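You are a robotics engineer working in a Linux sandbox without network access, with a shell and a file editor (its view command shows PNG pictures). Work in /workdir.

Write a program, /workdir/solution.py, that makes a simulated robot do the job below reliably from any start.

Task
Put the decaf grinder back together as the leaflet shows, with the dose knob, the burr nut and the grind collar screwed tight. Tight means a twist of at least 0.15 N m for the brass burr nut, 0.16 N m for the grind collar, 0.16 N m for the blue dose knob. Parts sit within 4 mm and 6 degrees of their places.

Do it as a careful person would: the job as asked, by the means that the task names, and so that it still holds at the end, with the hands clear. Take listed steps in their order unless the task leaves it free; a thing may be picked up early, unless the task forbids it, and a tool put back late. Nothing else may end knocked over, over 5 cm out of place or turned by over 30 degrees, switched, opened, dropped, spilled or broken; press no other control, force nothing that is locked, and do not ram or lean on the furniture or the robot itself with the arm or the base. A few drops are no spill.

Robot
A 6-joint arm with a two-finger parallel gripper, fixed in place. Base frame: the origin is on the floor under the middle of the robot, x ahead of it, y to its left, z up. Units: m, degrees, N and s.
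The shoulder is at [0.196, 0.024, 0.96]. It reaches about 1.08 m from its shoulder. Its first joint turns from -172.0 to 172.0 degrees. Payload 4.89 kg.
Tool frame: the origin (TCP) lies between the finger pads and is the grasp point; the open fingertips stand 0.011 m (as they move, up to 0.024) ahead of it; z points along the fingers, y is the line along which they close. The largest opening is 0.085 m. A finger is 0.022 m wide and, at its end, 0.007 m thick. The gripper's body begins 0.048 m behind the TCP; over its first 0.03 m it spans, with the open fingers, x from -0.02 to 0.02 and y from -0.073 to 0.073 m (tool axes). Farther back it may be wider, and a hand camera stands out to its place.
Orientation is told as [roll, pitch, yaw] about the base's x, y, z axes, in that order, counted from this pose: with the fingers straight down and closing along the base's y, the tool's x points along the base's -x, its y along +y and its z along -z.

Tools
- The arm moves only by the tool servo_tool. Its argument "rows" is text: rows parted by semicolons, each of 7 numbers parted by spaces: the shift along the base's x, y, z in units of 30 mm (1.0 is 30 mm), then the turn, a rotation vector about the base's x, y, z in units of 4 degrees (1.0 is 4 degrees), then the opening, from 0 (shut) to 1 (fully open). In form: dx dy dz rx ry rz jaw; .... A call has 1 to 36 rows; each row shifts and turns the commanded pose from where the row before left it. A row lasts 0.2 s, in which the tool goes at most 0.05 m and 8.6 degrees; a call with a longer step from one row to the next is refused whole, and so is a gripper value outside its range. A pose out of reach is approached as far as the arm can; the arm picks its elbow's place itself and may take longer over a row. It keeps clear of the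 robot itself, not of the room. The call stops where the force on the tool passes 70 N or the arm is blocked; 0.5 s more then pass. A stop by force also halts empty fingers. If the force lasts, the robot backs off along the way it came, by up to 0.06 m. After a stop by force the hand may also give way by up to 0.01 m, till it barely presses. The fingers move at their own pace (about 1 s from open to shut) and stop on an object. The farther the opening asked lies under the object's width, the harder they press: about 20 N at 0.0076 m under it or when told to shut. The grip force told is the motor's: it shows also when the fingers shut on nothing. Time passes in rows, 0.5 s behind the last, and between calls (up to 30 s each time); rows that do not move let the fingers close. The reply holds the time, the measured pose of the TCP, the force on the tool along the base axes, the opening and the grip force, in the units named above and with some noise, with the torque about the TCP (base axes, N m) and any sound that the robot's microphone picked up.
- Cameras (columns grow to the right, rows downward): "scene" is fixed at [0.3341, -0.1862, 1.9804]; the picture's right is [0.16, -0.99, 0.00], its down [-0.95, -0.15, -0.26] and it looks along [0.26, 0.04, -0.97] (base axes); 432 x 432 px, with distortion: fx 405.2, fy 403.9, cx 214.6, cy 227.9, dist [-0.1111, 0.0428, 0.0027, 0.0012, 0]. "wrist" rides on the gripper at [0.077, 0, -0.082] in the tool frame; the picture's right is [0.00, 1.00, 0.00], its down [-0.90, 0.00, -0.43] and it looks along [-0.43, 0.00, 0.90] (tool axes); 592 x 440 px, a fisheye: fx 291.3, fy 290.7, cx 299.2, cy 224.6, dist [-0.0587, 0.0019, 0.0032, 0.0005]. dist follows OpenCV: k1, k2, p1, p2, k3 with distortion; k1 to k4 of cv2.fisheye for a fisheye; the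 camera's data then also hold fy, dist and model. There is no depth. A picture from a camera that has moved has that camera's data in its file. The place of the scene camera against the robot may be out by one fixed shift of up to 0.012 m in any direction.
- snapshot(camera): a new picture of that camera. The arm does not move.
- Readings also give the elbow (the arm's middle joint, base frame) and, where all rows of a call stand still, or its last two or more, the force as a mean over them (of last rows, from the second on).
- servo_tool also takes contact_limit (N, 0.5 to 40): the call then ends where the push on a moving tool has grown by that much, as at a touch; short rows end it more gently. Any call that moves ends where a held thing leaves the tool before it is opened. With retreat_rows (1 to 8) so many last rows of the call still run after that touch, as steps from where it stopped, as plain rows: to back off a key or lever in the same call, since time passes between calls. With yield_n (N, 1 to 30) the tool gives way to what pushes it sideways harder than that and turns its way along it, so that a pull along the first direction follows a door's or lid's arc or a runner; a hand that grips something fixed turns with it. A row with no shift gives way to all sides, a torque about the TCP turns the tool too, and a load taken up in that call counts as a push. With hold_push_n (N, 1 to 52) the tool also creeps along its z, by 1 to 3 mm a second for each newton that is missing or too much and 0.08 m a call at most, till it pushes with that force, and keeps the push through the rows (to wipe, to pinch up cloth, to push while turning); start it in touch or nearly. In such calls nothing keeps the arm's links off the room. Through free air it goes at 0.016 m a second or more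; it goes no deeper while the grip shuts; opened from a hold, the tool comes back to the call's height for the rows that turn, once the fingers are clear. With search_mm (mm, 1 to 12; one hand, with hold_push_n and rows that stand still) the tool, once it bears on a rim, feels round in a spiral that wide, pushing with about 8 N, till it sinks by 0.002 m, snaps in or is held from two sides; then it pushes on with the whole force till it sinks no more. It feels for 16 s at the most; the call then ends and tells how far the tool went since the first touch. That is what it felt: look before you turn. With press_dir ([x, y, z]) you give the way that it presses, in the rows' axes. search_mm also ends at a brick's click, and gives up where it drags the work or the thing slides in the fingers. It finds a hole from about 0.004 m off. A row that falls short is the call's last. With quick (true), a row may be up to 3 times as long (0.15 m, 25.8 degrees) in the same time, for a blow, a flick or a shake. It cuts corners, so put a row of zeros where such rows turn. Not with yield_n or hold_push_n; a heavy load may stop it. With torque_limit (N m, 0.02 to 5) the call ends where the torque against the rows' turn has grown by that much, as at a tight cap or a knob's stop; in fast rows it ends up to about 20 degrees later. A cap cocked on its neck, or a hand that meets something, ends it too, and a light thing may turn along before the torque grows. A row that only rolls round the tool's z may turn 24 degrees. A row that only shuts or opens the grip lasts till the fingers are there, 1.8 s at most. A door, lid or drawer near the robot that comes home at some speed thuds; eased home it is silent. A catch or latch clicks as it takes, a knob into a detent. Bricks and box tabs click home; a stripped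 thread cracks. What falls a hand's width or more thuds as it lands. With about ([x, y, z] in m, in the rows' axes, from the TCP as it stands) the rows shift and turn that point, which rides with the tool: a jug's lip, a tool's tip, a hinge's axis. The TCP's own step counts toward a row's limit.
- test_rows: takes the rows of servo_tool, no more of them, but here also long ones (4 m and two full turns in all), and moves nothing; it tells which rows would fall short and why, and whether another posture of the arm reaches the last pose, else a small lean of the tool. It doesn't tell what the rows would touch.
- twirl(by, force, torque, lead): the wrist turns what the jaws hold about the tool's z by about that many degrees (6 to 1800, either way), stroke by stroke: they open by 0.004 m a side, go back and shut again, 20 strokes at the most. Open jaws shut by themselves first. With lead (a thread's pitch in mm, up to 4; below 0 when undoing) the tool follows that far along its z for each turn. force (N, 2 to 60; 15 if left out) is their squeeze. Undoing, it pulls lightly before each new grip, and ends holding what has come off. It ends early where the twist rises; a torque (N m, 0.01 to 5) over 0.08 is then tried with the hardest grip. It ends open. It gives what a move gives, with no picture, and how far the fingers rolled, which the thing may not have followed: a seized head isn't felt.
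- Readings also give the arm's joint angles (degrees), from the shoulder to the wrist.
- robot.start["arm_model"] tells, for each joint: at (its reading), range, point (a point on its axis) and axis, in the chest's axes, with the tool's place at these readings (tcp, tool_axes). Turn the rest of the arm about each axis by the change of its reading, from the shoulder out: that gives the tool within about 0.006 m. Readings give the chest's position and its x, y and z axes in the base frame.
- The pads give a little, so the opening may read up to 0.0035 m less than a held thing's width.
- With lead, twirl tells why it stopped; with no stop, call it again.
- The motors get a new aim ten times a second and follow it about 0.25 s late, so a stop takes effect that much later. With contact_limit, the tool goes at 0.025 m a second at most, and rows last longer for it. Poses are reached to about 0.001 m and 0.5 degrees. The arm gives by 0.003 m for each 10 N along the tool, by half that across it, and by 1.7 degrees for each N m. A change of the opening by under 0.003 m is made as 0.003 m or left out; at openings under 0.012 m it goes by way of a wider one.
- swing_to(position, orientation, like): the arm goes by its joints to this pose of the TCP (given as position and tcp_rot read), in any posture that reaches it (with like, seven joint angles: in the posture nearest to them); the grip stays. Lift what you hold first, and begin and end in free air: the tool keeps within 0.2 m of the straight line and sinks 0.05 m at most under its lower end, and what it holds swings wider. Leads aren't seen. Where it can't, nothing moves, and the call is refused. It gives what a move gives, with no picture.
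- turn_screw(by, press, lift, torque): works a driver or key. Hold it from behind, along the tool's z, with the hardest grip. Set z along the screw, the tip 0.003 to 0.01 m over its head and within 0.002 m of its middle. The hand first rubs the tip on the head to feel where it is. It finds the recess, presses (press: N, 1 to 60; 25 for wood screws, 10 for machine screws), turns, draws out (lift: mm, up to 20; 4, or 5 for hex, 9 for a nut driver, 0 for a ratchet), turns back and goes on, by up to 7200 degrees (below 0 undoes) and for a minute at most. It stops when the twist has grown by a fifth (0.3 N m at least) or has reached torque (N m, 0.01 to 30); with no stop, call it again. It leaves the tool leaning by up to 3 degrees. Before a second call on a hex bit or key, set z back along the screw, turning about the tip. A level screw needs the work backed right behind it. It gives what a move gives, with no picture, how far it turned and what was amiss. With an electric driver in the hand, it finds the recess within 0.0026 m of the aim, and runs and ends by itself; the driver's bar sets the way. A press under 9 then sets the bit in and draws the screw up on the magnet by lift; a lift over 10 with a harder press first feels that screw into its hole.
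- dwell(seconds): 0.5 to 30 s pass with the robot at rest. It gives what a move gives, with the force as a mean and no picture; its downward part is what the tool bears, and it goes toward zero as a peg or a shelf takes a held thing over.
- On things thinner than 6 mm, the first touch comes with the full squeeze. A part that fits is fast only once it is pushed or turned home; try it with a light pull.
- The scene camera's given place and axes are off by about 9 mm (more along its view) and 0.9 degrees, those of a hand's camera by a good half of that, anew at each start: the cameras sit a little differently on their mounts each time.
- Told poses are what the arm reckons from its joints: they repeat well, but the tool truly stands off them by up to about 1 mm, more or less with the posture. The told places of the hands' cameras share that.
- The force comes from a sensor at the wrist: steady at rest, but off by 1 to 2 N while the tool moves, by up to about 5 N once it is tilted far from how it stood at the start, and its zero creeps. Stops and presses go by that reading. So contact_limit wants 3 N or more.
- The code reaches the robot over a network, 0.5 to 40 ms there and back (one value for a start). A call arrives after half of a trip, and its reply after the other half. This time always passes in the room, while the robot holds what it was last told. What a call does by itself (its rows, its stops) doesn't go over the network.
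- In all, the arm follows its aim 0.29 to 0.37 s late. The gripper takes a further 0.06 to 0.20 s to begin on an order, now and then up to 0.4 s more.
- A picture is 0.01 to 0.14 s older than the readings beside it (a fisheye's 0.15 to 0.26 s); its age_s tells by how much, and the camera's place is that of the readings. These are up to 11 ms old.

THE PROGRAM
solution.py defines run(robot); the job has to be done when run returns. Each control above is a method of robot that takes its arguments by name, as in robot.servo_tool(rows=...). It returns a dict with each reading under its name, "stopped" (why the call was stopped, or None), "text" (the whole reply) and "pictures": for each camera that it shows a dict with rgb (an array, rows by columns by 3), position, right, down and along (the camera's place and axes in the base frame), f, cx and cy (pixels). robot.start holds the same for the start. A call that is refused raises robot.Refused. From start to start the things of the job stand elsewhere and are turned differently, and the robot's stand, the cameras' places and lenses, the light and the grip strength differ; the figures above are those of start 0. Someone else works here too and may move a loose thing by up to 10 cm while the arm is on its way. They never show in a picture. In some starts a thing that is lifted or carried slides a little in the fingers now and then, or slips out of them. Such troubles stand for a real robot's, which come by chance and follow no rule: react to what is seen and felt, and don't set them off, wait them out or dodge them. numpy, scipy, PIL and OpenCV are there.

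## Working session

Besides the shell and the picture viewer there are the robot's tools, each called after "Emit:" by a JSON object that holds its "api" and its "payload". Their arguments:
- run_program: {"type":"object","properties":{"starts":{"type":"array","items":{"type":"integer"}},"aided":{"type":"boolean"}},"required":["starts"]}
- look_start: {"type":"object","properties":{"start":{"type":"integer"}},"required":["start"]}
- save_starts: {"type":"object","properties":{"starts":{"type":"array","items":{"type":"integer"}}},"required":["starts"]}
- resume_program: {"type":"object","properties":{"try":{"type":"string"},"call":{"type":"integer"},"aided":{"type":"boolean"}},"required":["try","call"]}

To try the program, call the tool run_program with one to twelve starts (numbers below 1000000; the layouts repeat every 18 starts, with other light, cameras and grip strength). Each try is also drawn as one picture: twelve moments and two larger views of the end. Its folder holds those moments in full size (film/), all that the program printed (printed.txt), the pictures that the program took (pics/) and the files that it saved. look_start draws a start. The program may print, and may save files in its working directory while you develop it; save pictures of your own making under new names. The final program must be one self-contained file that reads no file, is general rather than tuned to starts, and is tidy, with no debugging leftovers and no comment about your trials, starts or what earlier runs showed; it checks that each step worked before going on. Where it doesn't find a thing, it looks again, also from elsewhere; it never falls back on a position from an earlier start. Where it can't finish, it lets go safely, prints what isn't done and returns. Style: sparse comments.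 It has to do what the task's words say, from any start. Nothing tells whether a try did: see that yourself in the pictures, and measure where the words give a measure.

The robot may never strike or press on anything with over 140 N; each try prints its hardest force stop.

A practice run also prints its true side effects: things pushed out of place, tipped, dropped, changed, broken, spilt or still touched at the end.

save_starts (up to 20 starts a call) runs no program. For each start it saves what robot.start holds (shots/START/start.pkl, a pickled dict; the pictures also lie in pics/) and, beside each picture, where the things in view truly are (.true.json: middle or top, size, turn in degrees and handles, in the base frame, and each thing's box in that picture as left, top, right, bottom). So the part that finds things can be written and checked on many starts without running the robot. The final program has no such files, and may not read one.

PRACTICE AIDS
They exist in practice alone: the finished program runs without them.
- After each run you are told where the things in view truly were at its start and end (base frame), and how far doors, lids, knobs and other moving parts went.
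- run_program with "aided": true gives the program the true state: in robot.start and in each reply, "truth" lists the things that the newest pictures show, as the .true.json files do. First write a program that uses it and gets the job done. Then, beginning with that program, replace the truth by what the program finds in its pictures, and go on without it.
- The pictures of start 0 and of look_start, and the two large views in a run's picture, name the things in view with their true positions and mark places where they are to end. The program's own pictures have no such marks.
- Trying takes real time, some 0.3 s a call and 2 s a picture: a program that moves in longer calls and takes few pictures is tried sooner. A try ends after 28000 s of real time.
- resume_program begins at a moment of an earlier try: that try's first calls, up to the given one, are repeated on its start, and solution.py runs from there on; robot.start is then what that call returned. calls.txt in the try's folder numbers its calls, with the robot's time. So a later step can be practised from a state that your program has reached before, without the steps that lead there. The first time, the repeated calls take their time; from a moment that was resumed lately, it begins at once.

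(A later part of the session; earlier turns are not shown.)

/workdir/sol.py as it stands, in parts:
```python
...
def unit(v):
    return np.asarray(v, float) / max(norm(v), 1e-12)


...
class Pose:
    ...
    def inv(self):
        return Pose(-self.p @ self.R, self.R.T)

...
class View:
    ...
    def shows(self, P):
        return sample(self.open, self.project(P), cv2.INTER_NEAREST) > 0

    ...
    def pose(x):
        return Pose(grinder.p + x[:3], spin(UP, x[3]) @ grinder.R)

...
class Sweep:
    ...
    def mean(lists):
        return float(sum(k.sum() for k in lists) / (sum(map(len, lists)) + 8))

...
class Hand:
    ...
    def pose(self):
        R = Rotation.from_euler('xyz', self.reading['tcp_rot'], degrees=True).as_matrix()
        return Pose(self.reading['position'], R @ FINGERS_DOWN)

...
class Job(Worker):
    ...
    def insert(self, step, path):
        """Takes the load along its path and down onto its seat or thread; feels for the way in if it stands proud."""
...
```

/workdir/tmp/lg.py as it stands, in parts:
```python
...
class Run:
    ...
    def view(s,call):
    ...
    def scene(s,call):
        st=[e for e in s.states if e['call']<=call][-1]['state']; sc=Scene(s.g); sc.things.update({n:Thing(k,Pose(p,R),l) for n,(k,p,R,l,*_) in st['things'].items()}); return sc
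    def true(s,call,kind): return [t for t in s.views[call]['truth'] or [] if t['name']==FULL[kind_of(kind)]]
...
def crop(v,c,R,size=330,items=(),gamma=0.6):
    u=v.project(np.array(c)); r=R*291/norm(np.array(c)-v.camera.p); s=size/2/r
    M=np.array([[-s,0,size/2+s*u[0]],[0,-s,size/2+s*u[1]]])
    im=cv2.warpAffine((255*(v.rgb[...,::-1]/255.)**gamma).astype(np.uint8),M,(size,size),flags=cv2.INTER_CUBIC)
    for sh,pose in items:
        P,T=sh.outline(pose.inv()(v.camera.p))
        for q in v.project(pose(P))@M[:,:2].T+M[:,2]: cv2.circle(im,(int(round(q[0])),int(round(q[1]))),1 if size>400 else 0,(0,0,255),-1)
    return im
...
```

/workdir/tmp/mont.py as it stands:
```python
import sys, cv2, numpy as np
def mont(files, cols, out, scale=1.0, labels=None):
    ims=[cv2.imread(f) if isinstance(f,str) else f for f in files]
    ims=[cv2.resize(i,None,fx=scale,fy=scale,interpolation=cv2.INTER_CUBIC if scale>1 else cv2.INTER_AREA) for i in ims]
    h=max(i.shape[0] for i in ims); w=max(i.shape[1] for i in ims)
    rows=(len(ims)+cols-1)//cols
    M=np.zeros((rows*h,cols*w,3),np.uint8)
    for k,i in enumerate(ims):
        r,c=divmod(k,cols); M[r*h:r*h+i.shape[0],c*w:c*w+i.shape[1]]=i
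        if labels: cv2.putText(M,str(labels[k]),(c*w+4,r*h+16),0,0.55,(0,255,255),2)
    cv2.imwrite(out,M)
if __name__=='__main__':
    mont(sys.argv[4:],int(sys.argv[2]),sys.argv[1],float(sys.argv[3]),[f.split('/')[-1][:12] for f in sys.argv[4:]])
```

```bash
cd /workdir; cat src/70_work.py
```

```text
TABLE_GUESS = 0.74
CARRY_STEP = 0.024
TALLEST_PART = 0.1
OVERVIEW = np.array([(-0.17, 0.13), (-0.17, 0.38), (0.05, 0.38), (0.05, 0.13),
                     (0.05, -0.13), (0.05, -0.38), (-0.17, -0.38), (-0.17, -0.13)])
SHIFTS = ((0, 0), (-0.04, 0.04))


def plainly_seen(thing):
    if thing.kind == 'spring':
        return thing.score > (0.66 if thing.perched else 0.76)
    return thing.score > (0.38 if thing.perched else 0.3)


class Seeker:
    """Takes the hand around and finds things with its camera."""

    def __init__(self, robot):
        self.hand = Hand(robot)
        self.scene = self.planner = self.load = None
        self.grip_gap = 0.0

    def note(self, *words, **values):
        pass

    def look(self):
        view = self.hand.look()
        view.find_white(self.scene.tabletop)
        return view

    @property
    def gripping(self):
        return bool(self.load) and self.hand.gap > self.grip_gap - 2.5 * MM

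    def check_grip(self):
        if self.load and not self.gripping:
            raise Trouble('it slipped out of the fingers')

    def travel(self, goal):
        """Takes the hand to a pose; warily where it comes down among things that may have been moved."""
        route = self.planner.route(self.hand.pose, goal, self.hand.span, self.load)
        among = goal.p[2] - self.planner.gaps(goal, self.hand.span, load=self.load)[1] + TALLEST_PART
        stopped = self.hand.move(*route, step=CARRY_STEP if self.load else 0.048, wary_below=among)
        self.check_grip()
        if stopped or norm(self.hand.pose.p - goal.p) > 8 * MM:
            raise Trouble('the hand did not get where it was sent')

    def look_from(self, pose):
        self.travel(pose)
        return self.look()

    def register(self):
        """Finds the grinder, and with it the camera's error on its mount; returns the pictures taken."""
        for y, yaw in ((-0.12, 0), (-0.4, -30), (0.15, 10), (-0.25, 20)):
            self.hand.move(Pose((0.62, y, 1.2), tool_axes(yaw)))
            views = [self.hand.look()]
            grinder = find_grinder(views[0], TABLE_GUESS)
            if grinder is None:
                continue
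            for x, z, turn, lean in ((-60, 300, 90, 0), (-60, 300, 0, 0), (-60, 300, -90, 0), (-130, 260, 0, 20)):
                self.hand.move(within_reach(grinder * Pose(vec(x, 0, z) * MM, tool_axes(turn, lean))))
                views.append(self.hand.look())
            grinder, mount, share = calibrate(views, grinder)
            if share > 0.5:
                self.hand.mount, self.scene = mount, Scene(grinder)
                self.planner = Planner(self.scene)
                for view in views:
                    view.camera = view.told * mount
                    view.find_white(self.scene.tabletop)
                return views[1:]
        raise GiveUp('the grinder was not found')

    def views_over(self, spots, height):
        """Pictures from above some spots, given in the grinder's frame."""
        views, gap = [], self.hand.span
        for x, y in spots:
            poses = (self.scene.frame * Pose((x, y, z), tool_axes(0)) for z in np.arange(height, 0.5, 0.04))
            pose = next((k for k in map(within_reach, poses) if self.planner.clear([k], gap, None, 20 * MM)), None)
            if pose:
                views.append(self.look_from(pose))
        return views

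    def views_around(self, p):
        return self.views_over(self.scene.frame.inv()(p)[:2] + [(-0.03, -0.09), (0.11, 0), (-0.03, 0.09)], 0.22)

    def views_of(self, thing, count):
        return [self.look_from(pose) for pose in self.planner.vantages(thing, self.hand.span, count)]

    def survey(self, names):
        views = self.register()
        for shift in SHIFTS:
            if any(name not in self.scene.things for name in names):
                views += self.views_over(OVERVIEW + shift, 0.28)
                self.scene.find(names, views)

    def sight(self, name, views):
        """The thing as some pictures show it near its known pose; its score is no better than the newest allows."""
        thing = self.scene.things[name]
        for view in views:
            self.scene.unmask(view, name)
        found = self.scene.examine(thing, views if thing.perched or thing.kind == 'spring' else views[-1:], TRUST)
        found = self.scene.reconsider(found, views)
        newest = self.scene.rate(found, views[-1])
        self.note('sight', name, score=found.score, newest=newest, pose=found.pose, old=thing.pose, up=found.perched)
        found.pose, found.score = found.like(thing.pose), min(found.score, 1.5 * newest)
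        return found

    def candidates(self, name, everywhere):
        """Likely finds for a thing: where it was, around there, all over the table, and where it was disbelieved."""
        scene, views = self.scene, []
        doubted = [thing for thing in scene.phantoms if thing.kind == kind_of(name)]
        if name in scene.things:
            yield scene.forget(name)
        near = scene.last_seen.get(name, self.hand.pose.p)
        for shift in (None, *SHIFTS) if everywhere else (None,):
            views += self.views_over(OVERVIEW + shift, 0.28) if shift else self.views_around(near)
            for _ in range(3):
                thing = scene.find_lost(name, views, TABLE if shift else scene.patch_around(near))
                self.note('search', name, found=thing and (thing.score, thing.pose.p, thing.pose.tilt, thing.perched))
                if thing is None:
                    break
                thing.perched = True
                yield thing
                scene.phantoms.append(thing)
            if shift == SHIFTS[0]:
                yield from sorted(doubted, key=lambda thing: -thing.score)[:1]

    def locate(self, name, everywhere=True):
        """Looks closely at the places where a thing may be, until one shows it; returns those pictures, or None.

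        If no place on the whole table shows it plainly, the best of them will do.
        """
        things, faint = self.scene.things, []
        for thing in self.candidates(name, everywhere):
            things[name] = thing
            views = self.views_of(thing, 3 if thing.perched or thing.kind == 'spring' else 1)
            things[name] = self.sight(name, views)
            if plainly_seen(things[name]):
                return views
            faint.append(things.pop(name))
        self.scene.phantoms.clear()
        best = max(faint, key=lambda thing: thing.score, default=None)
        if everywhere and best and best.score > (0.4 if best.kind == 'spring' else 0.2):
            things[name] = best
            return self.views_of(best, 1)
        return None

    def inspect(self, name):
        """Finds a thing, and those of its neighbours that have been moved; returns close pictures of it."""
        things = self.scene.things
        views = self.locate(name)
        if views is None:
            raise GiveUp(f'the {name} was not found')
        nearby = self.scene.neighbours(name, 0.18)
        for other, old in [(other, things[other]) for other in nearby if self.scene.has_strayed(other, views[-1:])]:
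            self.locate(other, everywhere=False)
            things.setdefault(other, old)
        return views


class Worker(Seeker):
    """Picks loose things up and sets them down."""

    @property
    def held(self):
        """Where the load is."""
        return self.hand.pose * self.load.pose

    def holding_at(self, pose):
        """The tool's pose that puts the load at a pose."""
        return pose * self.load.pose.inv()

    def approach(self, grip, views):
        """Brings the open fingers over a thing and takes a last look; returns the tool's pose for the grip."""
        hand, name, hold = self.hand, grip.load.name, grip.load.hold
        thing = self.scene.things[name]
        thing.pose = planned = grip.tool * grip.load.pose
        rise = thing.corners[:, 2].max() + 18 * MM - grip.tool(vec(0, 0, tip_reach(hold.width)))[2]
        distance = rise / -grip.tool.axis[2]
        hand.jaw = grip.opening / FULL_GAP
        found = self.sight(name, [*views, self.look_from(within_reach(backed(grip.tool, distance)))])
        if found.score < 0.4 * thing.score:
            self.planner.fumbled.append(grip)
            raise Trouble('it is not where it was')
        self.scene.things[name] = found
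        if norm(found.pose(hold.anchor) - planned(hold.anchor)) > 6 * MM or found.pose.axis @ planned.axis < 0.96:
            found.perched = True
            raise Trouble('it does not lie as it did')
        tool = found.pose * grip.load.pose.inv()
        hand.settle(backed(tool, distance), vec(0, 0, 0.02), tolerance=0.7 * MM)
        return tool

    def pick(self, grip, views):
        hand, name, hold = self.hand, grip.load.name, grip.load.hold
        tool = self.approach(grip, views)
        if hand.shift(tool.axis * ((tool.p - hand.pose.p) @ tool.axis), step=5 * MM, rest=1, contact_limit=5):
            if norm(hand.pose.p - tool.p) > 4 * MM:
                self.fumble(grip, 'the fingers met something on their way')
            hand.shift(-(tip_advance(grip.opening) + 0.8 * MM) * tool.axis)
        hand.set_gap(0)
        if not hold.least < hand.gap < hold.most:
            hand.set_gap(max(grip.opening, hand.gap + 10 * MM))
            self.fumble(grip, 'the fingers missed it')
        view = self.look()
        self.scene.unmask(view, name)
        thing, across = self.scene.things.pop(name), tool.R[:, 1]
        pose = thing.pose.moved(across * ((view.tool.p - tool.p) @ across))
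        if thing.kind != 'spring':
            pose = refine(thing.shape, pose, [view], (4, 3, 2, 1.5))
        self.note('gripped', name, pose=pose, tool=view.tool)
        self.load, self.grip_gap = Load(name, view.tool.inv() * pose, hold), hand.gap

    def fumble(self, grip, why):
        """Notes a failed grip; after a few in one place, the thing is not believed to be there."""
        self.planner.fumbled.append(grip)
        if sum(norm(other.tool.p - grip.tool.p) < 0.03 for other in self.planner.fumbled) % 3 == 0:
            self.disbelieve(grip.load.name)
        raise Trouble(why)

    def disbelieve(self, name):
        self.scene.phantoms.append(self.scene.forget(name))

    def check_load(self):
        """Looks whether the load has slid in the fingers."""
        load = self.load
        if load.kind != 'spring':
            view = self.look()
            pivot = view.tool(vec(0, 0, tip_reach(self.grip_gap) - 7 * MM))
            pose = sag(load.shape, view.tool * load.pose, view, pivot, view.tool.R[:, 1], load.kind in PERIODS)
            self.note('hover', load.kind, pose=pose, old=view.tool * load.pose)
            load.pose = view.tool.inv() * pose

    def align(self, pose, tolerance):
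        self.check_grip()
        self.hand.settle(self.holding_at(pose), self.load.pose.p, tolerance)
        self.check_grip()

    def lower(self, goal):
        """Lowers the load until it touches, at most to a little under a pose."""
        self.hand.shift((goal.p[2] - self.held.p[2] - 5 * MM) * UP, step=5 * MM, contact_limit=4)
        self.check_grip()

    def set_down(self, path):
        try:
            self.travel(self.holding_at(path[0]))
        except Trouble:
            self.planner.taken.append(path[0](self.load.shape.middle))
            raise
        self.check_load()
        self.align(path[0], 1 * MM)
        self.lower(path[-1])
        self.release(lifted(path[-1], self.scene.table - Thing(self.load.kind, path[-1]).bottom), loose=True)

    def put_aside(self):
        """Sets the load down on a free spot."""
        for paths in self.planner.detours(self.load.name, Thing(self.load.kind, self.held)):
            path = self.planner.best_path(self.load, self.hand.pose, paths, math.inf, {})[1]
            if path:
                return self.set_down(path)
        raise GiveUp(f'there is no room to put the {self.load.name} down')

    def move_aside(self, name, views):
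        """Takes a thing to a free spot; false if it cannot be gripped."""
        choice = self.planner.plan_detour(name, self.hand.pose)
        if choice:
            self.pick(choice[0], views)
            self.set_down(choice[1])
        return bool(choice)

    def rake(self, name):
        """Draws a thing into the open under the fingertips; false if they cannot get at it."""
        hand, choice = self.hand, name in self.scene.things and self.planner.plan_rake(name, self.hand.pose)
        if choice:
            touch, pull = choice
            hand.set_gap(0)
            self.travel(lifted(touch.tool, 8 * MM))
            hand.settle(lifted(touch.tool, 8 * MM), vec(0, 0, 0.02), tolerance=0.7 * MM)
            hand.shift(-14 * MM * UP, step=2 * MM, contact_limit=3)
            if hand.pose.p[2] < touch.tool.p[2] + 5 * MM:
                hand.shift(-2 * MM * UP, rest=1)
                hand.shift(pull, step=4 * MM, contact_limit=12)
            hand.shift(10 * MM * UP, rest=2)
            self.note('raked', name, pose=touch.tool)
            self.planner.fumbled.append(touch)
            self.scene.forget(name)
        return bool(choice)

    def release(self, pose, loose):
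        load, self.load = self.load, None
        self.scene.things[load.name] = Thing(load.kind, pose, loose)
        self.withdraw(load.hold.free)

    def withdraw(self, gap):
        self.hand.set_gap(gap)
        self.hand.move(within_reach(backed(self.hand.pose, 0.05)), step=0.02)
```

```bash
cd /workdir; cat src/80_job.py src/90_run.py; cat dev/log.py; cat tmp/lg.py
```

```text
class Step:
    """A step of the leaflet, in mm: the part, its seat and yaw in the grinder's frame, how far above the seat it meets
    its guide, how far above it may be let go, the part that it is centred on, and the turns and pitch of its thread."""

    def __init__(self, name, seat, entry, yaw=0.0, slack=3.0, on=None, turns=0, pitch=0.0):
        self.name, self.kind, self.on = name, kind_of(name), on
        self.seat, self.entry, self.yaw, self.slack = vec(*seat) * MM, entry * MM, yaw, slack * MM
        self.turns, self.pitch, self.thread = turns, pitch, turns * pitch * MM


STEPS = [
    Step('pan', (-119, 0, 18), 4, slack=5),
    Step('star', (-120, 0, 95), 52, yaw=90),
    Step('sweeper', (-120, 0, 121), 26),
    Step('knob', (-120, 0, 137), 10, turns=6, pitch=1.25),
    Step('ring', (-120, 0, 95), 56),
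    Step('doser lid', (-120, 0, 151.3), 5, on='ring'),
    Step('burr', (0, 0, 170.3), 37),
    Step('nut', (0, 0, 196), 11, turns=6, pitch=1.25),
    *[Step(f'spring {k + 1}', (*post[:2] / MM, 187.5), 23, slack=9) for k, post in enumerate(POSTS)],
    Step('carrier', (0, 0, 183.5), 27),
    Step('collar', (0, 0, 178), 60, turns=3, pitch=2.2),
    Step('pin', (0, -69, 150), 22),
    Step('hopper', (0, 0, 224), 13),
    Step('guard', (0, 0, 253), 72, on='hopper'),
    Step('hopper lid', (0, 0, 318.5), 5, on='hopper'),
]
HOVER = 14 * MM
TWISTS = (0.24, 0.24, 0.24, 0.22, 0.2, 0.2, 0.19, 0.18, 0.17)
ATTEMPTS = 10


class Job(Worker):
    """Works through the leaflet."""

    def seat(self, step, yaw=0.0):
        seat = self.scene.frame * Pose(step.seat, spin(UP, step.yaw + yaw))
        return Pose((*self.scene.things[step.on].pose.p[:2], seat.p[2]), seat.R) if step.on else seat

    def paths(self, step):
        """The ways, each with its cost, by which a part may come to its seat."""
        if step.kind == 'pan':
            short = self.seat(step) * Pose((-3.5 * MM, 0, 0))
            over = lifted(short, 12 * MM)
            entries = [(abs(a) / 30, over * Pose(toward(a + 180) * 0.109)) for a in range(-90, 91, 30)]
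            return [(cost, [lifted(entry, 0.02), entry, over, short]) for cost, entry in entries]
        seats = [self.seat(step, yaw) for yaw in range(0, 360, PERIODS.get(step.kind, 15))]
        return [(drop / 2, [lifted(seat, step.entry + HOVER), lifted(seat, drop * MM + step.thread)])
                for seat in seats for drop in ((0, 4, 8) if step.kind == 'spring' else (0,))]

    def over_seat(self, step, pose):
        offset = pose.p - self.seat(step).p
        return norm(offset[:2]) < (60 if step.kind == 'pan' else 15) * MM and offset[2] > -8 * MM

    def make_room(self, name, views, moved):
        """Brings a part, or a neighbour that was not moved yet, to a roomier spot; false if none can be."""
        if self.move_aside(name, views):
            return True
        for other in self.scene.neighbours(name, 0.07):
            if other not in moved and self.move_aside(other, self.inspect(other)):
                moved.append(other)
                return True
        moved.append(name)
        return moved.count(name) < 5 and self.rake(name)

    def fetch(self, step):
        """Takes up a part so that it can go to its seat, and returns the path there."""
        name, moved = step.name, []
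        for _ in range(8):
            views = self.inspect(name)
            choice = self.planner.plan_fitting(name, self.paths(step), self.hand.pose, square=bool(step.turns))
            if choice:
                self.pick(choice[0], views)
                return choice[1]
            if not self.make_room(name, views, moved):
                self.disbelieve(name)
                break
        raise Trouble('it cannot be gripped where it seems to be')

    def caught(self, step):
        """Whether the load is held by its thread against a light pull."""
        return bool(step.turns and self.hand.shift(16 * MM * UP, step=2 * MM, contact_limit=11) and self.gripping)

    def insert(self, step, path):
        """Takes the load along its path and down onto its seat or thread; feels for the way in if it stands proud."""
        hand, goal = self.hand, path[-1]
        if not self.over_seat(step, self.held):
            self.travel(self.holding_at(path[0]))
            self.check_load()
            hand.move(*map(self.holding_at, path[1:-1] or path[:1]), step=0.02, rest=1)
        elif self.caught(step):
            return
        for reach in (4, 7):
            self.align(path[-2], (0.6 if self.load.shape.radius > 0.05 else 0.35) * MM)
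            self.lower(goal)
            self.note('lowered', step.name, height=self.held.p[2] - goal.p[2], pose=self.held)
            if self.held.p[2] - goal.p[2] > (1.5 if step.turns else 2.5) * MM:
                hand.send([STILL] * 2, hold_push_n=8, search_mm=reach, press_dir=[0, 0, -1])
                self.check_grip()
                self.note('searched', step.name, height=self.held.p[2] - goal.p[2], pose=self.held)
            miss = self.held.p - goal.p
            if miss[2] < step.slack and norm(miss[:2]) < 5 * MM or self.caught(step):
                return
            hand.shift((path[-2].p[2] - self.held.p[2]) * UP, step=0.01, rest=3)
            self.check_grip()
            self.check_load()
        hand.move(*map(self.holding_at, path[-2::-1]), step=0.02)
        raise Trouble('it does not go down on its seat')

    def slide_home(self, step):
        """Slides the load forward until it meets its stop."""
        seat = self.seat(step)
        for _ in range(3):
            short = (seat.p - self.held.p) @ seat.R[:, 0]
            met = self.hand.shift((short + 6 * MM) * seat.R[:, 0], step=1.5 * MM, contact_limit=4)
            self.check_grip()
            self.note('slid', step.name, met=met, pose=self.held)
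            if not met:
                break
            if norm((seat.p - self.held.p)[:2]) < 4 * MM:
                return self.hand.shift(-1 * MM * seat.R[:, 0], rest=2)
        raise Trouble('it does not meet its stop')

    def reach_down(self, height):
        """Lowers the opened fingers to their hold on a load that stands at a height, if they are too high for it."""
        hand, hold = self.hand, self.load.hold
        excess = hand.pose.p[2] - tip_reach(hold.width) - (height + hold.anchor[2] - hold.depth)
        if excess > 2.5 * MM:
            hand.set_gap(max(hold.free, hand.gap))
            hand.shift((1 * MM - excess) * UP, step=2 * MM, rest=2, contact_limit=5)

    def screw(self, step):
        """Screws the load down until the twist rises, asking for less, though still enough, while the fingers slip.

        A part that binds too soon is undone.
        """
        hand, due, turned, binds = self.hand, step.turns * 360, 0.0, 0
        hand.send([STILL] * 3, hold_push_n=4)
        self.check_grip()
        for torque in TWISTS:
            ahead = max(due - turned, 0)
            self.reach_down(self.seat(step).p[2] + step.thread * ahead / due)
            rolled, why = hand.twirl(by=min(ahead + 400, 1800), force=20 if ahead > 720 else 40, torque=torque,
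                                     lead=step.pitch if ahead else 0.1)
            turned += abs(rolled)
            self.note('twirled', step.name, rolled=rolled, why=why, pose=self.held)
            if hand.gap < self.load.hold.least:
                self.release(self.held, loose=True)
                self.disbelieve(step.name)
                raise Trouble('it fell off its thread')
            if 'rose to the torque' in why:
                if turned > due - 400:
                    return
                binds += 1
                if binds == 3:
                    break
        if turned < due - 400:
            hand.twirl(by=-min(turned + 540, 1800), force=40, lead=-step.pitch)
        hand.set_gap(0)
        if self.caught(step):
            self.release(self.seat(step), loose=False)
            raise GiveUp(f'the {step.name} is on its thread but not surely tight')
        raise Trouble('it does not take on its thread')

    def at_home(self, step, seat, pose):
        turn = wrap(pose.yaw - seat.yaw, PERIODS.get(step.kind, 1))
        middle = SHAPES[step.kind].middle
        return norm(pose(middle) - seat(middle)) < step.slack and abs(turn) < 4.5 and pose.tilt < UPSIDE_DOWN

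    def seen_at(self, step, seat, views):
        """The part's pose if some pictures show it at about its seat."""
        shape = SHAPES[step.kind]
        for view in views:
            self.scene.unmask(view, step.name, Thing(step.kind, seat))
        if step.kind == 'spring':
            score = match_outline(shape, [seat], views, reach=3 * MM)[0]
            self.note('seen', step.name, score=score, pose=seat, old=seat)
            return seat if score > (0.62 if len(views) == 1 else 0.45) else None
        pose = refine(shape, seat, views)
        if step.kind == 'sweeper' and likeness(shape, pose, views, TRUST) < 0.5:
            level = [k.pose for k in Thing(step.kind, seat).variants() if abs(k.pose.axis[2]) > 0.9]
            pose = max([pose] + [refine(shape, k, views) for k in level], key=lambda k: merit(shape, k, views))
        score, seated = (likeness(shape, k, views, TRUST) for k in (pose, seat))
        self.note('seen', step.name, score=score, there=seated, pose=pose, old=seat)
        if max(score, seated) < 0.27:
            return None
        return pose if self.at_home(step, seat, pose) or score > 1.15 * seated else seat

    def confirm(self, step, seat):
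        """Looks whether a part that was felt to be home has stayed there."""
        things, name = self.scene.things, step.name
        placed, pose = things[name], self.seen_at(step, seat, [self.look()])
        if not (pose and self.at_home(step, seat, pose)):
            pose = self.seen_at(step, seat, self.views_of(placed, 3))
        if pose is None:
            self.scene.forget(name)
            if self.locate(name, everywhere=False) and not self.at_home(step, seat, things[name].pose):
                raise Trouble('it has not stayed on its seat')
            things[name] = placed
        elif self.at_home(step, seat, pose):
            placed.pose = pose
        elif not step.turns:
            things[name] = Thing(step.kind, pose, perched=True)
            raise Trouble('it sits off its place')

    def recover(self, step):
        """Frees the hand after trouble."""
        if self.gripping:
            self.put_aside()
        elif self.load:
            self.note_loss(step)
        else:
            self.withdraw(self.hand.span)

    def note_loss(self, step):
        lost, load, self.load = self.held, self.load, None
        self.scene.last_seen[load.name] = lost.p
        if load.name == step.name and self.over_seat(step, lost):
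            below = Pose((*lost.p[:2], self.seat(step).p[2] + step.thread), spin(UP, lost.yaw))
            self.scene.things[step.name] = Thing(step.kind, below, perched=True)
        self.withdraw(load.hold.free)
        if load.name != step.name:
            self.inspect(load.name)

    def fit(self, step):
        """Does a step, starting it anew where it goes wrong."""
        self.planner = Planner(self.scene)
        for attempt in range(ATTEMPTS):
            try:
                if attempt:
                    self.recover(step)
                path = self.fetch(step)
                self.insert(step, path)
                if step.turns:
                    self.screw(step)
                elif step.kind == 'pan':
                    self.slide_home(step)
                seat = Pose(self.seat(step).p, path[-1].R)
                self.release(seat, loose=False)
                return self.confirm(step, seat)
            except (Trouble, self.hand.robot.Refused) as trouble:
                print(f'{step.name}: {trouble}')
        raise GiveUp(f'the {step.name} could not be fitted')

    def stand_clear(self):
        """Puts down what the hand still holds and takes the hand away from the grinder."""
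        with contextlib.suppress(Trouble, GiveUp):
            if self.gripping:
                self.put_aside()
        if self.gripping:
            self.hand.shift(-0.3 * UP, step=5 * MM, contact_limit=4)
            self.release(self.held, loose=True)
        self.load = None
        with contextlib.suppress(Trouble):
            self.travel(within_reach(self.scene.frame * Pose((-0.2, -0.15, 0.42), tool_axes(0))))
def run(robot):
    job, left = Job(robot), list(STEPS)
    try:
        job.survey([*SUPPORTS, *(step.name for step in STEPS)])
        while left:
            job.fit(left[0])
            left.pop(0)
        print('The grinder is assembled.')
    except (GiveUp, Trouble, robot.Refused) as reason:
        print(f'Stopped: {reason}. Not done: {", ".join(step.name for step in left)}.')
    if job.scene:
        job.stand_clear()
import pickle, time, os, sys, traceback
LOG = []
def r1(x, k=1000): return np.round(np.array(x) * k, 1).tolist()
class Spy:
    def __init__(s, robot, calls=0):
        s.r, s.start, s.Refused, s.calls, s.truth, s.time, s.loud = robot, robot.start, robot.Refused, calls, None, 0, False
    def __getattr__(s, name):
        def call(**k):
            r = getattr(s.r, name)(**k); s.calls += 1
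            s.time = r.get('time_s', s.time)
            if name == 'snapshot':
                s.truth = r.get('truth'); s.picture = {k: v for k, v in r['pictures']['wrist'].items() if k != 'rgb'}
            else:
                known = ('time_s', 'position', 'tcp_rot', 'ft_force', 'ft_torque', 'finger_gap', 'gripper_force', 'joint angles', 'elbow', 'chest position', 'chest axes', 'mean force', "joints allow a turn about the tool's z of")
                extra = [l[:170] for l in r['text'].split('\n') if l.split(':')[0] not in known and l != r['stopped']]
                LOG.append(dict(what='call', call=s.calls, name=name, args={a: b for a, b in k.items() if a != 'rows'}, rows=k.get('rows', '').count(';') + 1, extra=extra, reading={a: b for a, b in r.items() if a not in ('truth', 'pictures', 'text')}))
            return r
        return call
_look = Hand.look
def look(self):
    v = _look(self); s = self.robot
    LOG.append(dict(what='view', call=s.calls, time=s.time, picture=s.picture, tool=(v.tool.p, v.tool.R), gap=v.gap, truth=s.truth)); v.call = s.calls
    return v
Hand.look = look
def note(self, *words, **values):
    s = self.hand.robot
    LOG.append(dict(what='note', call=s.calls, time=s.time, words=words, values={k: (v.p, v.R) if isinstance(v, Pose) else v for k, v in values.items()}))
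Seeker.note = note
def freeze(job):
    return dict(mount=(job.hand.mount.p, job.hand.mount.R), cam=(job.hand.from_camera.p, job.hand.from_camera.R), jaw=job.hand.jaw, things={n: (t.kind, t.pose.p, t.pose.R, t.loose, t.perched) for n, t in job.scene.things.items()})
def thaw(robot, state):
    job = Job.__new__(Job); h = job.hand = Hand.__new__(Hand)
    h.robot, h.reading, h.jaw, h.mount, h.from_camera = robot, robot.start, state['jaw'], Pose(*state['mount']), Pose(*state['cam'])
    job.scene = Scene(Pose(*state['things']['grinder'][1:3])); job.planner = Planner(job.scene); job.load = None; job.grip_gap = 0.0; job.last_seen = {}
    job.scene.things.update({n: Thing(k, Pose(p, R), *l) for n, (k, p, R, *l) in state['things'].items()})
    return job
def checkpoint(job, name):
    s = job.hand.robot
    job.hand.send([STILL])
    LOG.append(dict(what='state', call=s.calls, time=s.time, name=name, state=freeze(job), position=job.hand.reading['position']))
    pickle.dump(LOG, open('log.pkl', 'wb'))
def resumed(robot):
    import glob
    if robot.start['time_s'] < 1: return None
    for f in sorted(glob.glob('../*/log.pkl'), reverse=True):
        if int(f[3:6]) < 9: break
        try: L = pickle.load(open(f, 'rb'))
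        except Exception: continue
        for e in L:
            if e['what'] == 'state' and abs(e['time'] - robot.start['time_s']) < 3 and norm(np.array(e['position']) - robot.start['position']) < 0.002:
                LOG.append(dict(e)); return e
    raise RuntimeError('no state')
_fit = Job.fit
def fit(self, step):
    checkpoint(self, step.name)
    return _fit(self, step)
Job.fit = fit
_run = run
def run(robot):
    global Job, STEPS
    state = resumed(robot); spy = Spy(robot, state['call'] if state else 0); t0 = time.process_time()
    try:
        if state:
            job = thaw(spy, state['state']); left = STEPS[[s.name for s in STEPS].index(state['name']):]
            try:
                while left:
                    job.fit(left[0]); left.pop(0)
                print('The grinder is assembled.')
            except (GiveUp, Trouble, robot.Refused) as reason:
                print('Stopped:', reason, left[0].name)
            job.stand_clear()
        else:
            _run(spy)
    except Exception:
        traceback.print_exc(file=sys.stdout)
    finally:
        pickle.dump(LOG, open('log.pkl', 'wb'))
        print('time', spy.time, 'calls', spy.calls, 'cpu', round(time.process_time() - t0))
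import sys,pickle,json,glob; sys.path.insert(0,'.'); sys.path.insert(0,'tmp')
from sol import *
from mont import mont
FULL={'pan':'grounds pan','star':'dosing star','sweeper':'green sweeper','ring':'clear doser ring','doser lid':'silver doser lid','burr':'lower burr','spring':'small spring','carrier':'upper burr carrier','pin':'red stop pin','hopper':'bean hopper','guard':'finger guard','hopper lid':'black hopper lid','knob':'blue dose knob','nut':'brass burr nut','collar':'grind collar'}
def r1(x,k=1000): return np.round(np.array(x)*k,1).tolist()
class Run:
    def __init__(s,name):
        s.dir=(glob.glob(f'keep/*{name}')+glob.glob(f'runs/*{name}'))[0] if '/' not in name else name
        s.L=pickle.load(open(s.dir+'/log.pkl','rb')); s.states=[e for e in s.L if e['what']=='state']
        st=s.states[0]['state']; s.mount=Pose(*st['mount']); s.g=Pose(*st['things']['grinder'][1:3]); s.views={e['call']:e for e in s.L if e['what']=='view'}
        s.notes=[e for e in s.L if e['what']=='note']; s.top=Scene(s.g).tabletop
    def view(s,call):
        e=s.views[call]
        if not hasattr(s,'index'):
            import os
            if not os.path.exists(s.dir+'/index.pkl'):
                idx={}
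                for f in sorted(glob.glob(f'{s.dir}/pics/*_wrist.png'),key=lambda f:-int(f.split('/')[-1].split('_')[0])):
                    j=json.load(open(f[:-3]+'json')); idx[tuple(j['position']),j['age_s']]=f
                pickle.dump({c:idx[tuple(k['picture']['position']),k['picture']['age_s']] for c,k in s.views.items()},open(s.dir+'/index.pkl','wb'))
            s.index=pickle.load(open(s.dir+'/index.pkl','rb'))
        f=s.index[call]
        v=View({**e['picture'],'rgb':cv2.imread(f)[...,::-1].copy()},Pose(*e['tool']),e['gap'],s.mount); v.find_white(s.top); v.truth=e['truth']; v.call=call; return v
    def scene(s,call):
        st=[e for e in s.states if e['call']<=call][-1]['state']; sc=Scene(s.g); sc.things.update({n:Thing(k,Pose(p,R),l) for n,(k,p,R,l,*_) in st['things'].items()}); return sc
    def true(s,call,kind): return [t for t in s.views[call]['truth'] or [] if t['name']==FULL[kind_of(kind)]]
    def calls(s,a,b):
        for e in s.L:
            if a<=e['call']<=b:
                if e['what']=='call':
                    r=e['reading']; print(e['call'],r['time_s'],e['name'][:5],e['rows'],e['args'],np.round(s.g.inv()(r['position'])*1000).astype(int).tolist(),[round(k) for k in r['tcp_rot']],r['ft_force'],r['ft_torque'],round(r['finger_gap']*1000,1),(r['stopped'] or '')[:60],e['extra'] or '')
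                elif e['what']=='note': print('    ',e['words'],{k:(r1(s.g.inv()(v[0])) if isinstance(v,tuple) and np.ndim(v[0]) else round(v,2) if isinstance(v,float) else v) for k,v in e['values'].items()})
def crop(v,c,R,size=330,items=(),gamma=0.6):
    u=v.project(np.array(c)); r=R*291/norm(np.array(c)-v.camera.p); s=size/2/r
    M=np.array([[-s,0,size/2+s*u[0]],[0,-s,size/2+s*u[1]]])
    im=cv2.warpAffine((255*(v.rgb[...,::-1]/255.)**gamma).astype(np.uint8),M,(size,size),flags=cv2.INTER_CUBIC)
    for sh,pose in items:
        P,T=sh.outline(pose.inv()(v.camera.p))
        for q in v.project(pose(P))@M[:,:2].T+M[:,2]: cv2.circle(im,(int(round(q[0])),int(round(q[1]))),1 if size>400 else 0,(0,0,255),-1)
    return im
def whole(v): return (255*(v.rgb[::-1,::-1,::-1]/255.)**0.7).astype(np.uint8)
if __name__=='__main__' and len(sys.argv)>3: Run(sys.argv[1]).calls(int(sys.argv[2]),int(sys.argv[3]))
```

```bash
cd /workdir; for s in 127 131; do echo == $s; cut -c1-170 keep/024_start$s/printed.txt | head -50; ls keep/024_start$s/pics | wc -l; done; cat tmp/a1.py; cat dev/drop2.py
```

```text
== 127
pan: it slipped out of the fingers
knob: it slipped out of the fingers
   FAILED the ring was not found
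burr: it slipped out of the fingers
spring 2: it slipped out of the fingers
collar: it slipped out of the fingers
guard: it slipped out of the fingers
guard: the fingers missed it
guard: the fingers missed it
guard: the fingers missed it
guard: the fingers missed it
guard: the fingers missed it
guard: the fingers missed it
guard: the fingers missed it
guard: it does not lie as it did
guard: the fingers missed it
   FAILED the guard could not be fitted
The grinder is assembled.
time 2739.1 calls 1023 cpu 926
772
== 131
pan: it slipped out of the fingers
pan: it does not go down on its seat
pan: it does not go down on its seat
pan: it does not meet its stop
pan: the hand did not get where it was sent
pan: it slipped out of the fingers
pan: it does not meet its stop
pan: it does not go down on its seat
pan: it is not where it was
pan: it is not where it was
   FAILED the pan could not be fitted
star: it slipped out of the fingers
star: it is not where it was
star: it is not where it was
star: the fingers met something on their way
star: it does not go down on its seat
star: it is not where it was
star: it is not where it was
star: it is not where it was
star: it is not where it was
star: it is not where it was
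   FAILED the star could not be fitted
   FAILED the sweeper was not found
knob: it fell off its thread
knob: it cannot be gripped where it seems to be
knob: it cannot be gripped where it seems to be
knob: it cannot be gripped where it seems to be
knob: it cannot be gripped where it seems to be
knob: it cannot be gripped where it seems to be
knob: it cannot be gripped where it seems to be
knob: it cannot be gripped where it seems to be
knob: it cannot be gripped where it seems to be
knob: it cannot be gripped where it seems to be
   FAILED the knob could not be fitted
ring: it slipped out of the fingers
ring: it does not go down on its seat
ring: it does not go down on its seat
ring: it does not go down on its seat
ring: it does not go down on its seat
ring: it does not go down on its seat
ring: it does not go down on its seat
ring: it does not go down on its seat
ring: it does not go down on its seat
ring: it does not go down on its seat
   FAILED the ring could not be fitted
burr: the fingers met something on their way
burr: it does not go down on its seat
burr: it does not go down on its seat
burr: it does not go down on its seat
burr: it slipped out of the fingers
2540
# a1.py RUN name a b [radius]: notes, truth and crops
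import sys; sys.path.insert(0,'tmp')
from lg import *
r=Run(sys.argv[1]); name=sys.argv[2]; a,b=int(sys.argv[3]),int(sys.argv[4]); R=float(sys.argv[5]) if len(sys.argv)>5 else 0.04
ims=[];lab=[]; sh=SHAPES[kind_of(name)]
for e in r.L:
    if not a<=e['call']<=b: continue
    if e['what']=='note':
        V=e['values']; s=f"{e['call']} {e['words']} "
        if 'score' in V: s+=f"sc {V['score']:.2f} "
        if V.get('pose') is not None:
            P=Pose(*V['pose']); s+=f"c {np.round(r.g.inv()(P(sh.middle))*1000).astype(int).tolist()} tilt {P.tilt:.0f} "
        if V.get('up'): s+='up '
        if 'found' in V: s+=str(V['found'] and (round(V['found'][0],2),np.round(r.g.inv()(V['found'][1])*1000).tolist(),round(V['found'][2])))
        c=max([k for k in r.views if k<=e['call']]); ts=r.true(c,name)
        if ts and V.get('pose') is not None and e['words'][1] in (name,kind_of(name)):
            t=min(ts,key=lambda t:norm(np.array(t['centre'])-P(sh.middle)))
            s+=f"| true {np.round(r.g.inv()(np.array(t['centre']))*1000).astype(int).tolist()} tilt {t['tilt']} yaw {t['yaw']}"
            if c==e['call'] and len(ims)<20: ims.append(crop(r.view(c),t['centre'],R,size=240,items=[(sh,P)])); lab.append(str(c))
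        print(s)
    elif e['what']=='call' and e['reading']['stopped']:
        q=e['reading']; print('   ',e['call'],e['args'],np.round(r.g.inv()(q['position'])*1000).astype(int).tolist(),[round(k) for k in q['tcp_rot']],q['ft_force'],round(q['finger_gap']*1000,1),q['stopped'][:50])
if ims: mont(ims,5,'tmp/o.png',1,lab)
# practice only: lets parts fall on purpose, to see where they land and whether they are recovered
import random
DROP = dict(armed=None, done=set(), job=None, rnd=None)
_insert = Job.insert
def insert(self, step, path):
    if DROP['rnd'] is None: DROP['rnd'] = random.Random(int(os.getcwd().split('start')[-1]))
    DROP['job'] = self
    DROP['armed'] = step if step.name not in DROP['done'] and DROP['rnd'].random() < DROP_SHARE else None
    DROP['done'].add(step.name)
    try: return _insert(self, step, path)
    finally: DROP['armed'] = None
Job.insert = insert
DROP_SHARE = 0.45
_send = Hand.send
def send(self, rows, **options):
    step, job, rnd = DROP['armed'], DROP['job'], DROP['rnd']
    if not step or len(rows) < 8: return _send(self, rows, **options)
    DROP['armed'] = None
    P = job.scene.frame.inv()(job.held(job.load.shape.middle) + np.cumsum([r[:3] * 0.03 for r in rows], axis=0))
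    near = [k for k, p in enumerate(P[:-3]) if k > 3 and -0.2 < p[0] < 0.17 and abs(p[1]) < 0.11]
    k = rnd.choice(near) - 2 if near and rnd.random() < 0.85 else rnd.randrange(2, min(len(rows) - 4, 22))
    jaws = [self.jaw] * k + [(job.grip_gap + 0.012) / FULL_GAP] * 3
    for i in range(0, k + 3, 36):
        self.reading = self.robot.servo_tool(rows='; '.join(' '.join(f'{v:.5f}' for v in (*r, j)) for r, j in zip(rows[i:i + 36], jaws[i:i + 36])))
        if self.reading['stopped']: break
    job.note('dropped', step.name, t=k * 0.2, pose=job.held)
    _send(self, [STILL])
    return 'dropped'
Hand.send = send
_fit2 = Job.fit
def fit(self, step):
    if step.on and step.on not in self.scene.things: return
    try: _fit2(self, step)
    except GiveUp as why:
        print('   FAILED', why); self.note('failed', step.name); self.load = None
        if step.name in self.scene.things and step.name in ('ring', 'hopper'): self.scene.things['lost ' + step.name] = self.scene.things.pop(step.name)
Job.fit = fit

# practice only: lets parts fall beside or on the plate, to test the recovery
import random
EDGE_DONE = set()
_insert_e = Job.insert
def insert(self, step, path):
    rnd = random.Random(step.name + os.getcwd().split('start')[-1]); sc, load = self.scene, self.load
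    share = 0.7 * (step.kind == 'sweeper')
    if step.name in EDGE_DONE or rnd.random() > share: return _insert_e(self, step, path)
    EDGE_DONE.add(step.name)
    for k in range(400):
        side = rnd.choice((1, -1)); lean = rnd.choice((20, 30, 45, 55, -30, -45))
        R = sc.frame.R @ tool_axes(-90 * side + rnd.uniform(-30, 30) + 180 * (lean < 0), lean)
        low = (load.corners @ R.T)[:, 2].min() - (R @ load.centre)[2]
        p = sc.frame(vec(rnd.uniform(-0.15, 0.06), side * rnd.uniform(0.06, 0.088), rnd.uniform(0.028, 0.07) - low))
        tool = Pose(p - R @ load.centre, R)
        if Posture(tool).sound and self.planner.clear([tool, backed(tool, 0.08)], load.hold.free, load, 5 * MM): break
    else: return _insert_e(self, step, path)
    self.travel(tool); self.note('dropped', step.name, pose=self.held)
    self.release(self.held, True); sc.forget(step.name)
    raise Trouble('(let fall)')
Job.insert = insert
```

```bash
cd /workdir; cat > tmp/st.py <<'E'
import sys; sys.path.insert(0,'tmp')
from lg import *
r=Run(sys.argv[1]); print([(e['name'],e['call']) for e in r.states])
print('map at start:',sorted(r.states[0]['state']['things']))
E
python3 tmp/st.py 024_start127
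```

```text
[('pan', 43), ('star', 87), ('sweeper', 116), ('knob', 134), ('ring', 183), ('burr', 222), ('nut', 253), ('spring 1', 275), ('spring 2', 300), ('spring 3', 369), ('carrier', 398), ('collar', 415), ('pin', 458), ('hopper', 476), ('guard', 494), ('hopper lid', 1004)]
map at start: ['board', 'burr', 'carrier', 'collar', 'doser lid', 'grinder', 'guard', 'hopper', 'hopper lid', 'knob', 'leaflet', 'nut', 'pan', 'pin', 'plate', 'spring 1', 'spring 2', 'spring 3', 'stand', 'sweeper', 'wall']
```

```bash
cd /workdir; python3 tmp/a1.py 024_start127 ring 183 222; cat > tmp/b1.py <<'E'
import sys; sys.path.insert(0,'tmp')
from lg import *
r=Run(sys.argv[1]); name=sys.argv[2]; a,b=int(sys.argv[3]),int(sys.argv[4]); R=float(sys.argv[5]) if len(sys.argv)>5 else 0.1
ims=[];lab=[]
for c in sorted(r.views):
    if a<=c<=b:
        for t in r.true(c,name)[:1]:
            v=r.view(c); p=np.array(t['centre'])
            el=unit(v.camera.p-p)[2]
            if el>0.6 and v.shows(p[None])[0]:
                print(c,np.round(r.g.inv()(p)*1000),t['tilt'],round(el,2)); ims.append(crop(v,p,R,size=300)); lab.append(str(c))
mont(ims[:12],4,'tmp/o.png',1,lab[:12])
sc=r.scene(max(b,r.states[0]['call']))
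for n,t in sc.things.items():
    if t.loose: print(n,np.round(r.g.inv()(t.centre)*1000),round(t.pose.tilt),end='; ')
E
python3 tmp/b1.py 024_start127 ring 0 222
```

```text
189 ('search', 'ring') None
205 ('search', 'ring') None
221 ('search', 'ring') None
221 ('failed', 'ring') 
20 [ 112. -454.   32.] 0 0.67
22 [ 112. -454.   32.] 0 0.9
24 [ 112. -454.   32.] 0 0.66
36 [ 112. -454.   32.] 0 0.62
38 [ 112. -454.   32.] 0 0.84
40 [ 112. -454.   32.] 0 0.61
199 [ 112. -454.   32.] 0 0.67
201 [ 112. -454.   32.] 0 0.9
215 [ 112. -454.   32.] 0 0.62
217 [ 112. -454.   32.] 0 0.84
collar [ 56. 360.  29.] 0; hopper lid [ 212. -300.   14.] 0; burr [-149.  357.   13.] 0; board [-131.  204.   11.] 0; hopper [  66. -161.   51.] 0; carrier [ 37. 175.  27.] 0; doser lid [-154. -490.   14.] 0; guard [ -44. -467.   30.] 0; nut [-251.  215.    6.] 0; pin [-134.  276.   30.] 0; stand [  65. -161.    6.] 0; spring 1 [-240.   43.    8.] 0; spring 2 [-202.  216.    8.] 0; spring 3 [-204.  -71.    8.] 0; 
```

View /workdir/tmp/o.png

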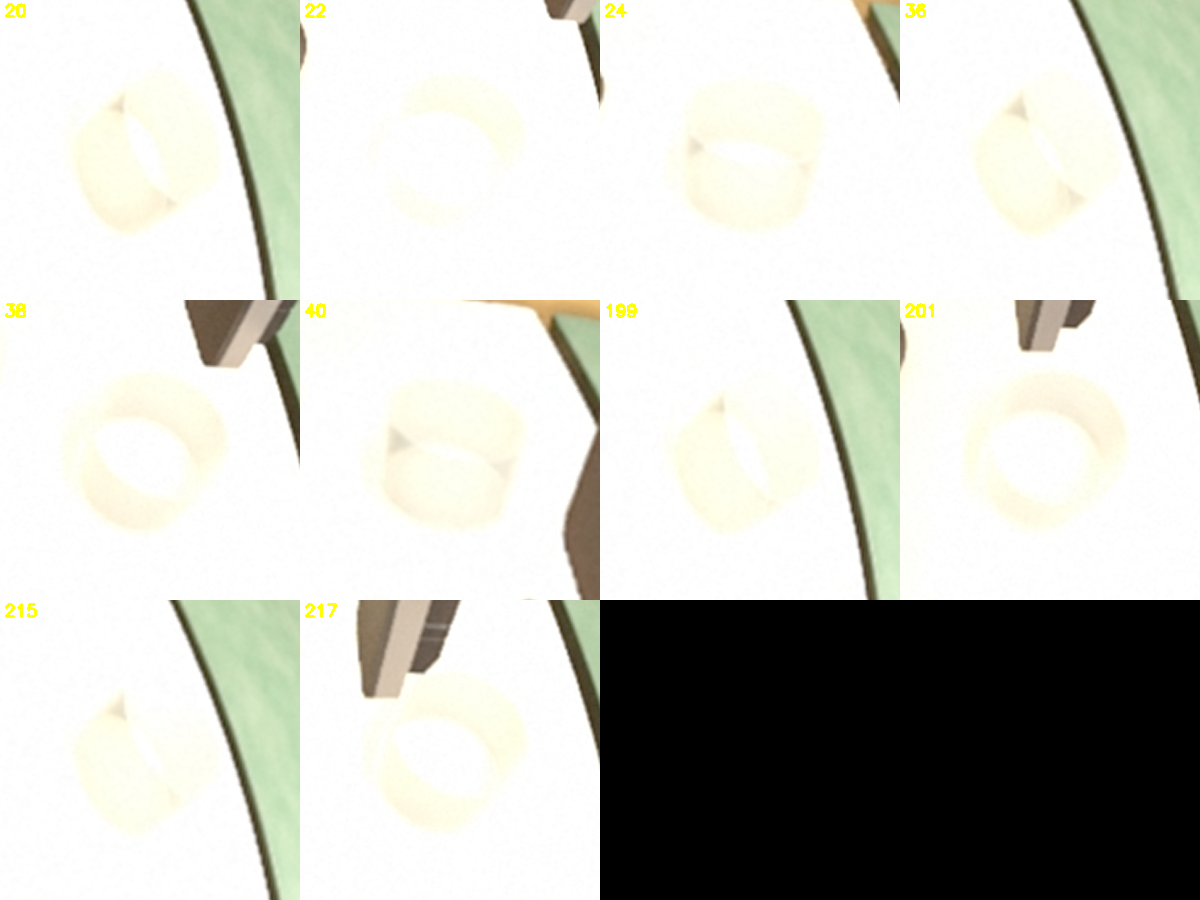

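```bash
cd /workdir; cat > tmp/b2.py <<'E'
import sys; sys.path.insert(0,'tmp')
from lg import *
import glob
for d in sorted(glob.glob('keep/*')):
    fs=sorted(glob.glob(d+'/pics/*_wrist.png'),key=lambda f:int(f.split('/')[-1].split('_')[0]))
    out=[]
    for f in fs[6:14]+fs[20:60:8]:
        im=cv2.imread(f); 
        out.append(int(100*(im.min(2)>=250).mean()))
    im=cv2.imread(fs[7])
    print(d[5:],out,np.percentile(im,85,axis=(0,1))[::-1])
E
python3 tmp/b2.py
```

```text
020_start88 [5, 0, 1, 4, 2, 10, 15, 3, 7, 7, 11, 0, 8] [233. 214. 183.]
020_start89 [0, 0, 0, 2, 0, 0, 0, 0, 0, 0, 0, 0, 1] [198. 179. 150.]
020_start90 [0, 0, 0, 2, 0, 0, 0, 0, 0, 1, 0, 0, 1] [185. 162. 132.]
020_start91 [1, 0, 0, 4, 1, 15, 4, 3, 0, 3, 5, 0, 21] [229. 214. 186.]
020_start92 [0, 0, 0, 0, 0, 0, 0, 0] [222. 199. 168.]
020_start93 [0, 0, 0, 3, 0, 0, 0, 2, 0, 0, 0, 0, 6] [222. 199. 171.]
020_start94 [5, 0, 0, 5, 0, 0, 8, 0, 11, 0, 16, 5, 0] [210. 196. 177.]
020_start95 [0, 0, 0, 0, 0, 0, 0, 0, 0, 0, 0, 0, 0] [239. 224. 194.]
020_start96 [0, 0, 0, 0, 0, 0, 0, 0, 4, 0, 0, 0, 0] [197. 187. 169.]
020_start97 [0, 0, 0, 0, 0, 0, 0, 0, 0, 0, 0, 0, 0] [191. 170. 138.]
020_start98 [0, 0, 0, 2, 0, 0, 0, 0, 0, 0, 0, 1, 0] [180. 161. 139.]
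020_start99 [0, 0, 0, 0, 0, 0, 0, 0, 0, 0, 0, 0, 0] [198. 177. 148.]
021_start100 [1, 0, 0, 3, 3, 0, 0, 0, 0, 0, 0, 0, 0] [203. 186. 160.]
021_start101 [1, 0, 0, 2, 1, 0, 0, 0, 0, 1, 0, 0, 3] [223. 202. 168.]
021_start102 [0, 0, 0, 0, 0, 0, 1, 0, 0, 0, 0, 0, 1] [214. 183. 151.]
021_start103 [1, 0, 0, 3, 0, 0, 0, 0, 0, 0, 0, 2, 3] [220. 204. 175.]
021_start104 [0, 0, 0, 0, 0, 0, 0, 0, 0, 0, 0, 0, 0] [191. 170. 140.]
021_start105 [0, 0, 0, 0, 0, 0, 0, 0, 0, 0, 0, 0, 0] [177. 161. 136.]
021_start106 [6, 1, 0, 3, 11, 4, 3, 9, 9, 4, 10, 0, 6] [250. 227. 195.]
021_start107 [0, 0, 0, 2, 0, 0, 0, 0, 0, 0, 0, 0, 0] [225. 199. 169.]
021_start108 [1, 0, 0, 0, 3, 0, 0, 6, 10, 0, 1, 1, 2] [232. 217. 197.]
021_start109 [0, 0, 0, 0, 0, 0, 0, 0, 0, 0, 0, 0, 0] [190. 167. 140.]
022_start110 [2, 8, 1, 0, 6, 15, 21, 22, 14, 17, 12, 1, 0] [255. 254. 229.]
022_start111 [3, 0, 0, 5, 0, 0, 0, 0, 0, 0, 0, 0, 0] [206. 194. 176.]
022_start112 [0, 0, 0, 3, 0, 9, 0, 0, 0, 0, 0, 0, 0] [230. 204. 171.]
022_start113 [2, 0, 0, 1, 0, 2, 7, 0, 0, 0, 0, 0, 0] [211. 189. 157.]
022_start114 [1, 0, 0, 6, 0, 10, 13, 0, 2, 1, 0, 1, 0] [215. 191. 160.]
022_start115 [0, 0, 0, 0, 0, 0, 7, 9, 0, 0, 3, 0, 0] [222. 205. 178.]
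023_start116 [0, 0, 0, 8, 0, 0, 2, 2, 0, 0, 0, 2, 0] [250. 222. 188.]
023_start117 [0, 0, 0, 0, 0, 0, 0, 0, 0, 0, 0, 0, 0] [216. 196. 169.]
023_start118 [0, 0, 0, 0, 0, 1, 0, 0, 0, 0, 0, 0, 0] [223. 205. 177.]
023_start119 [0, 0, 0, 3, 0, 0, 2, 0, 1, 7, 3, 3, 0] [233. 207. 176.]
023_start120 [0, 0, 0, 0, 0, 0, 0, 0, 0, 0, 0, 1, 0] [193. 171. 141.]
023_start121 [0, 0, 0, 0, 0, 0, 0, 0, 0, 0, 0, 1, 0] [209. 189. 161.]
023_start122 [0, 0, 0, 0, 3, 0, 0, 0, 0, 0, 0, 0, 0] [225. 204. 174.]
023_start123 [0, 0, 0, 0, 0, 0, 2, 0, 0, 0, 0, 0, 0] [195. 174. 138.]
024_start124 [1, 0, 0, 3, 0, 2, 0, 0, 0, 0, 0, 0, 0] [199. 181. 153.]
024_start125 [0, 0, 0, 1, 0, 0, 0, 0, 0, 0, 0, 0, 0] [204. 187. 164.]
024_start126 [0, 0, 0, 0, 0, 0, 0, 0, 0, 0, 0, 0, 0] [224. 200. 170.]
024_start127 [17, 5, 4, 12, 23, 24, 24, 25, 21, 18, 23, 24, 0] [255. 251. 211.]
024_start128 [0, 0, 0, 2, 0, 0, 0, 0, 0, 0, 0, 0, 0] [218. 199. 169.]
024_start129 [0, 2, 0, 3, 0, 0, 0, 1, 0, 2, 3, 0, 5] [237. 215. 184.]
024_start130 [0, 0, 0, 2, 0, 0, 0, 0, 0, 0, 0, 3, 3] [199. 183. 155.]
024_start131 [0, 0, 0, 0, 0, 0, 1, 0, 0, 0, 0, 0, 0] [208. 194. 176.]
024_start132 [0, 0, 0, 2, 0, 0, 0, 0, 0, 0, 0, 0, 0] [228. 211. 181.]
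024_start133 [0, 0, 0, 0, 0, 0, 0, 0, 0, 2, 0, 0, 0] [200. 173. 141.]
```

```bash
cd /workdir; cat > tmp/b3.py <<'E'
import sys; sys.path.insert(0,'tmp')
from lg import *
r=Run(sys.argv[1]); cs=[c for c in sorted(r.views) if int(sys.argv[2])<=c<=int(sys.argv[3])][:12]
mont([r.view(c).rgb[::-1,::-1,::-1].copy() for c in cs],3,'tmp/o.png',0.75,[str(c) for c in cs])
for c in cs:
    v=r.view(c); print(c,v.rgb.mean().round(),np.round(((v.rgb/255.)**2.2).mean(),3),v.white.round(2))
E
python3 tmp/b3.py 024_start127 12 34
```

```text
12 153.0 0.492 [1.   1.   0.98]
14 130.0 0.382 [1.   1.   0.91]
16 137.0 0.405 [1.   1.   0.91]
18 155.0 0.483 [1.   0.98 0.88]
20 161.0 0.514 [1. 1. 1.]
22 172.0 0.572 [1. 1. 1.]
24 166.0 0.543 [1. 1. 1.]
26 159.0 0.51 [1. 1. 1.]
28 146.0 0.458 [1.   1.   0.93]
30 115.0 0.313 [1.   0.96 0.88]
32 136.0 0.409 [1.   1.   0.93]
34 148.0 0.454 [1.   0.97 0.88]
```

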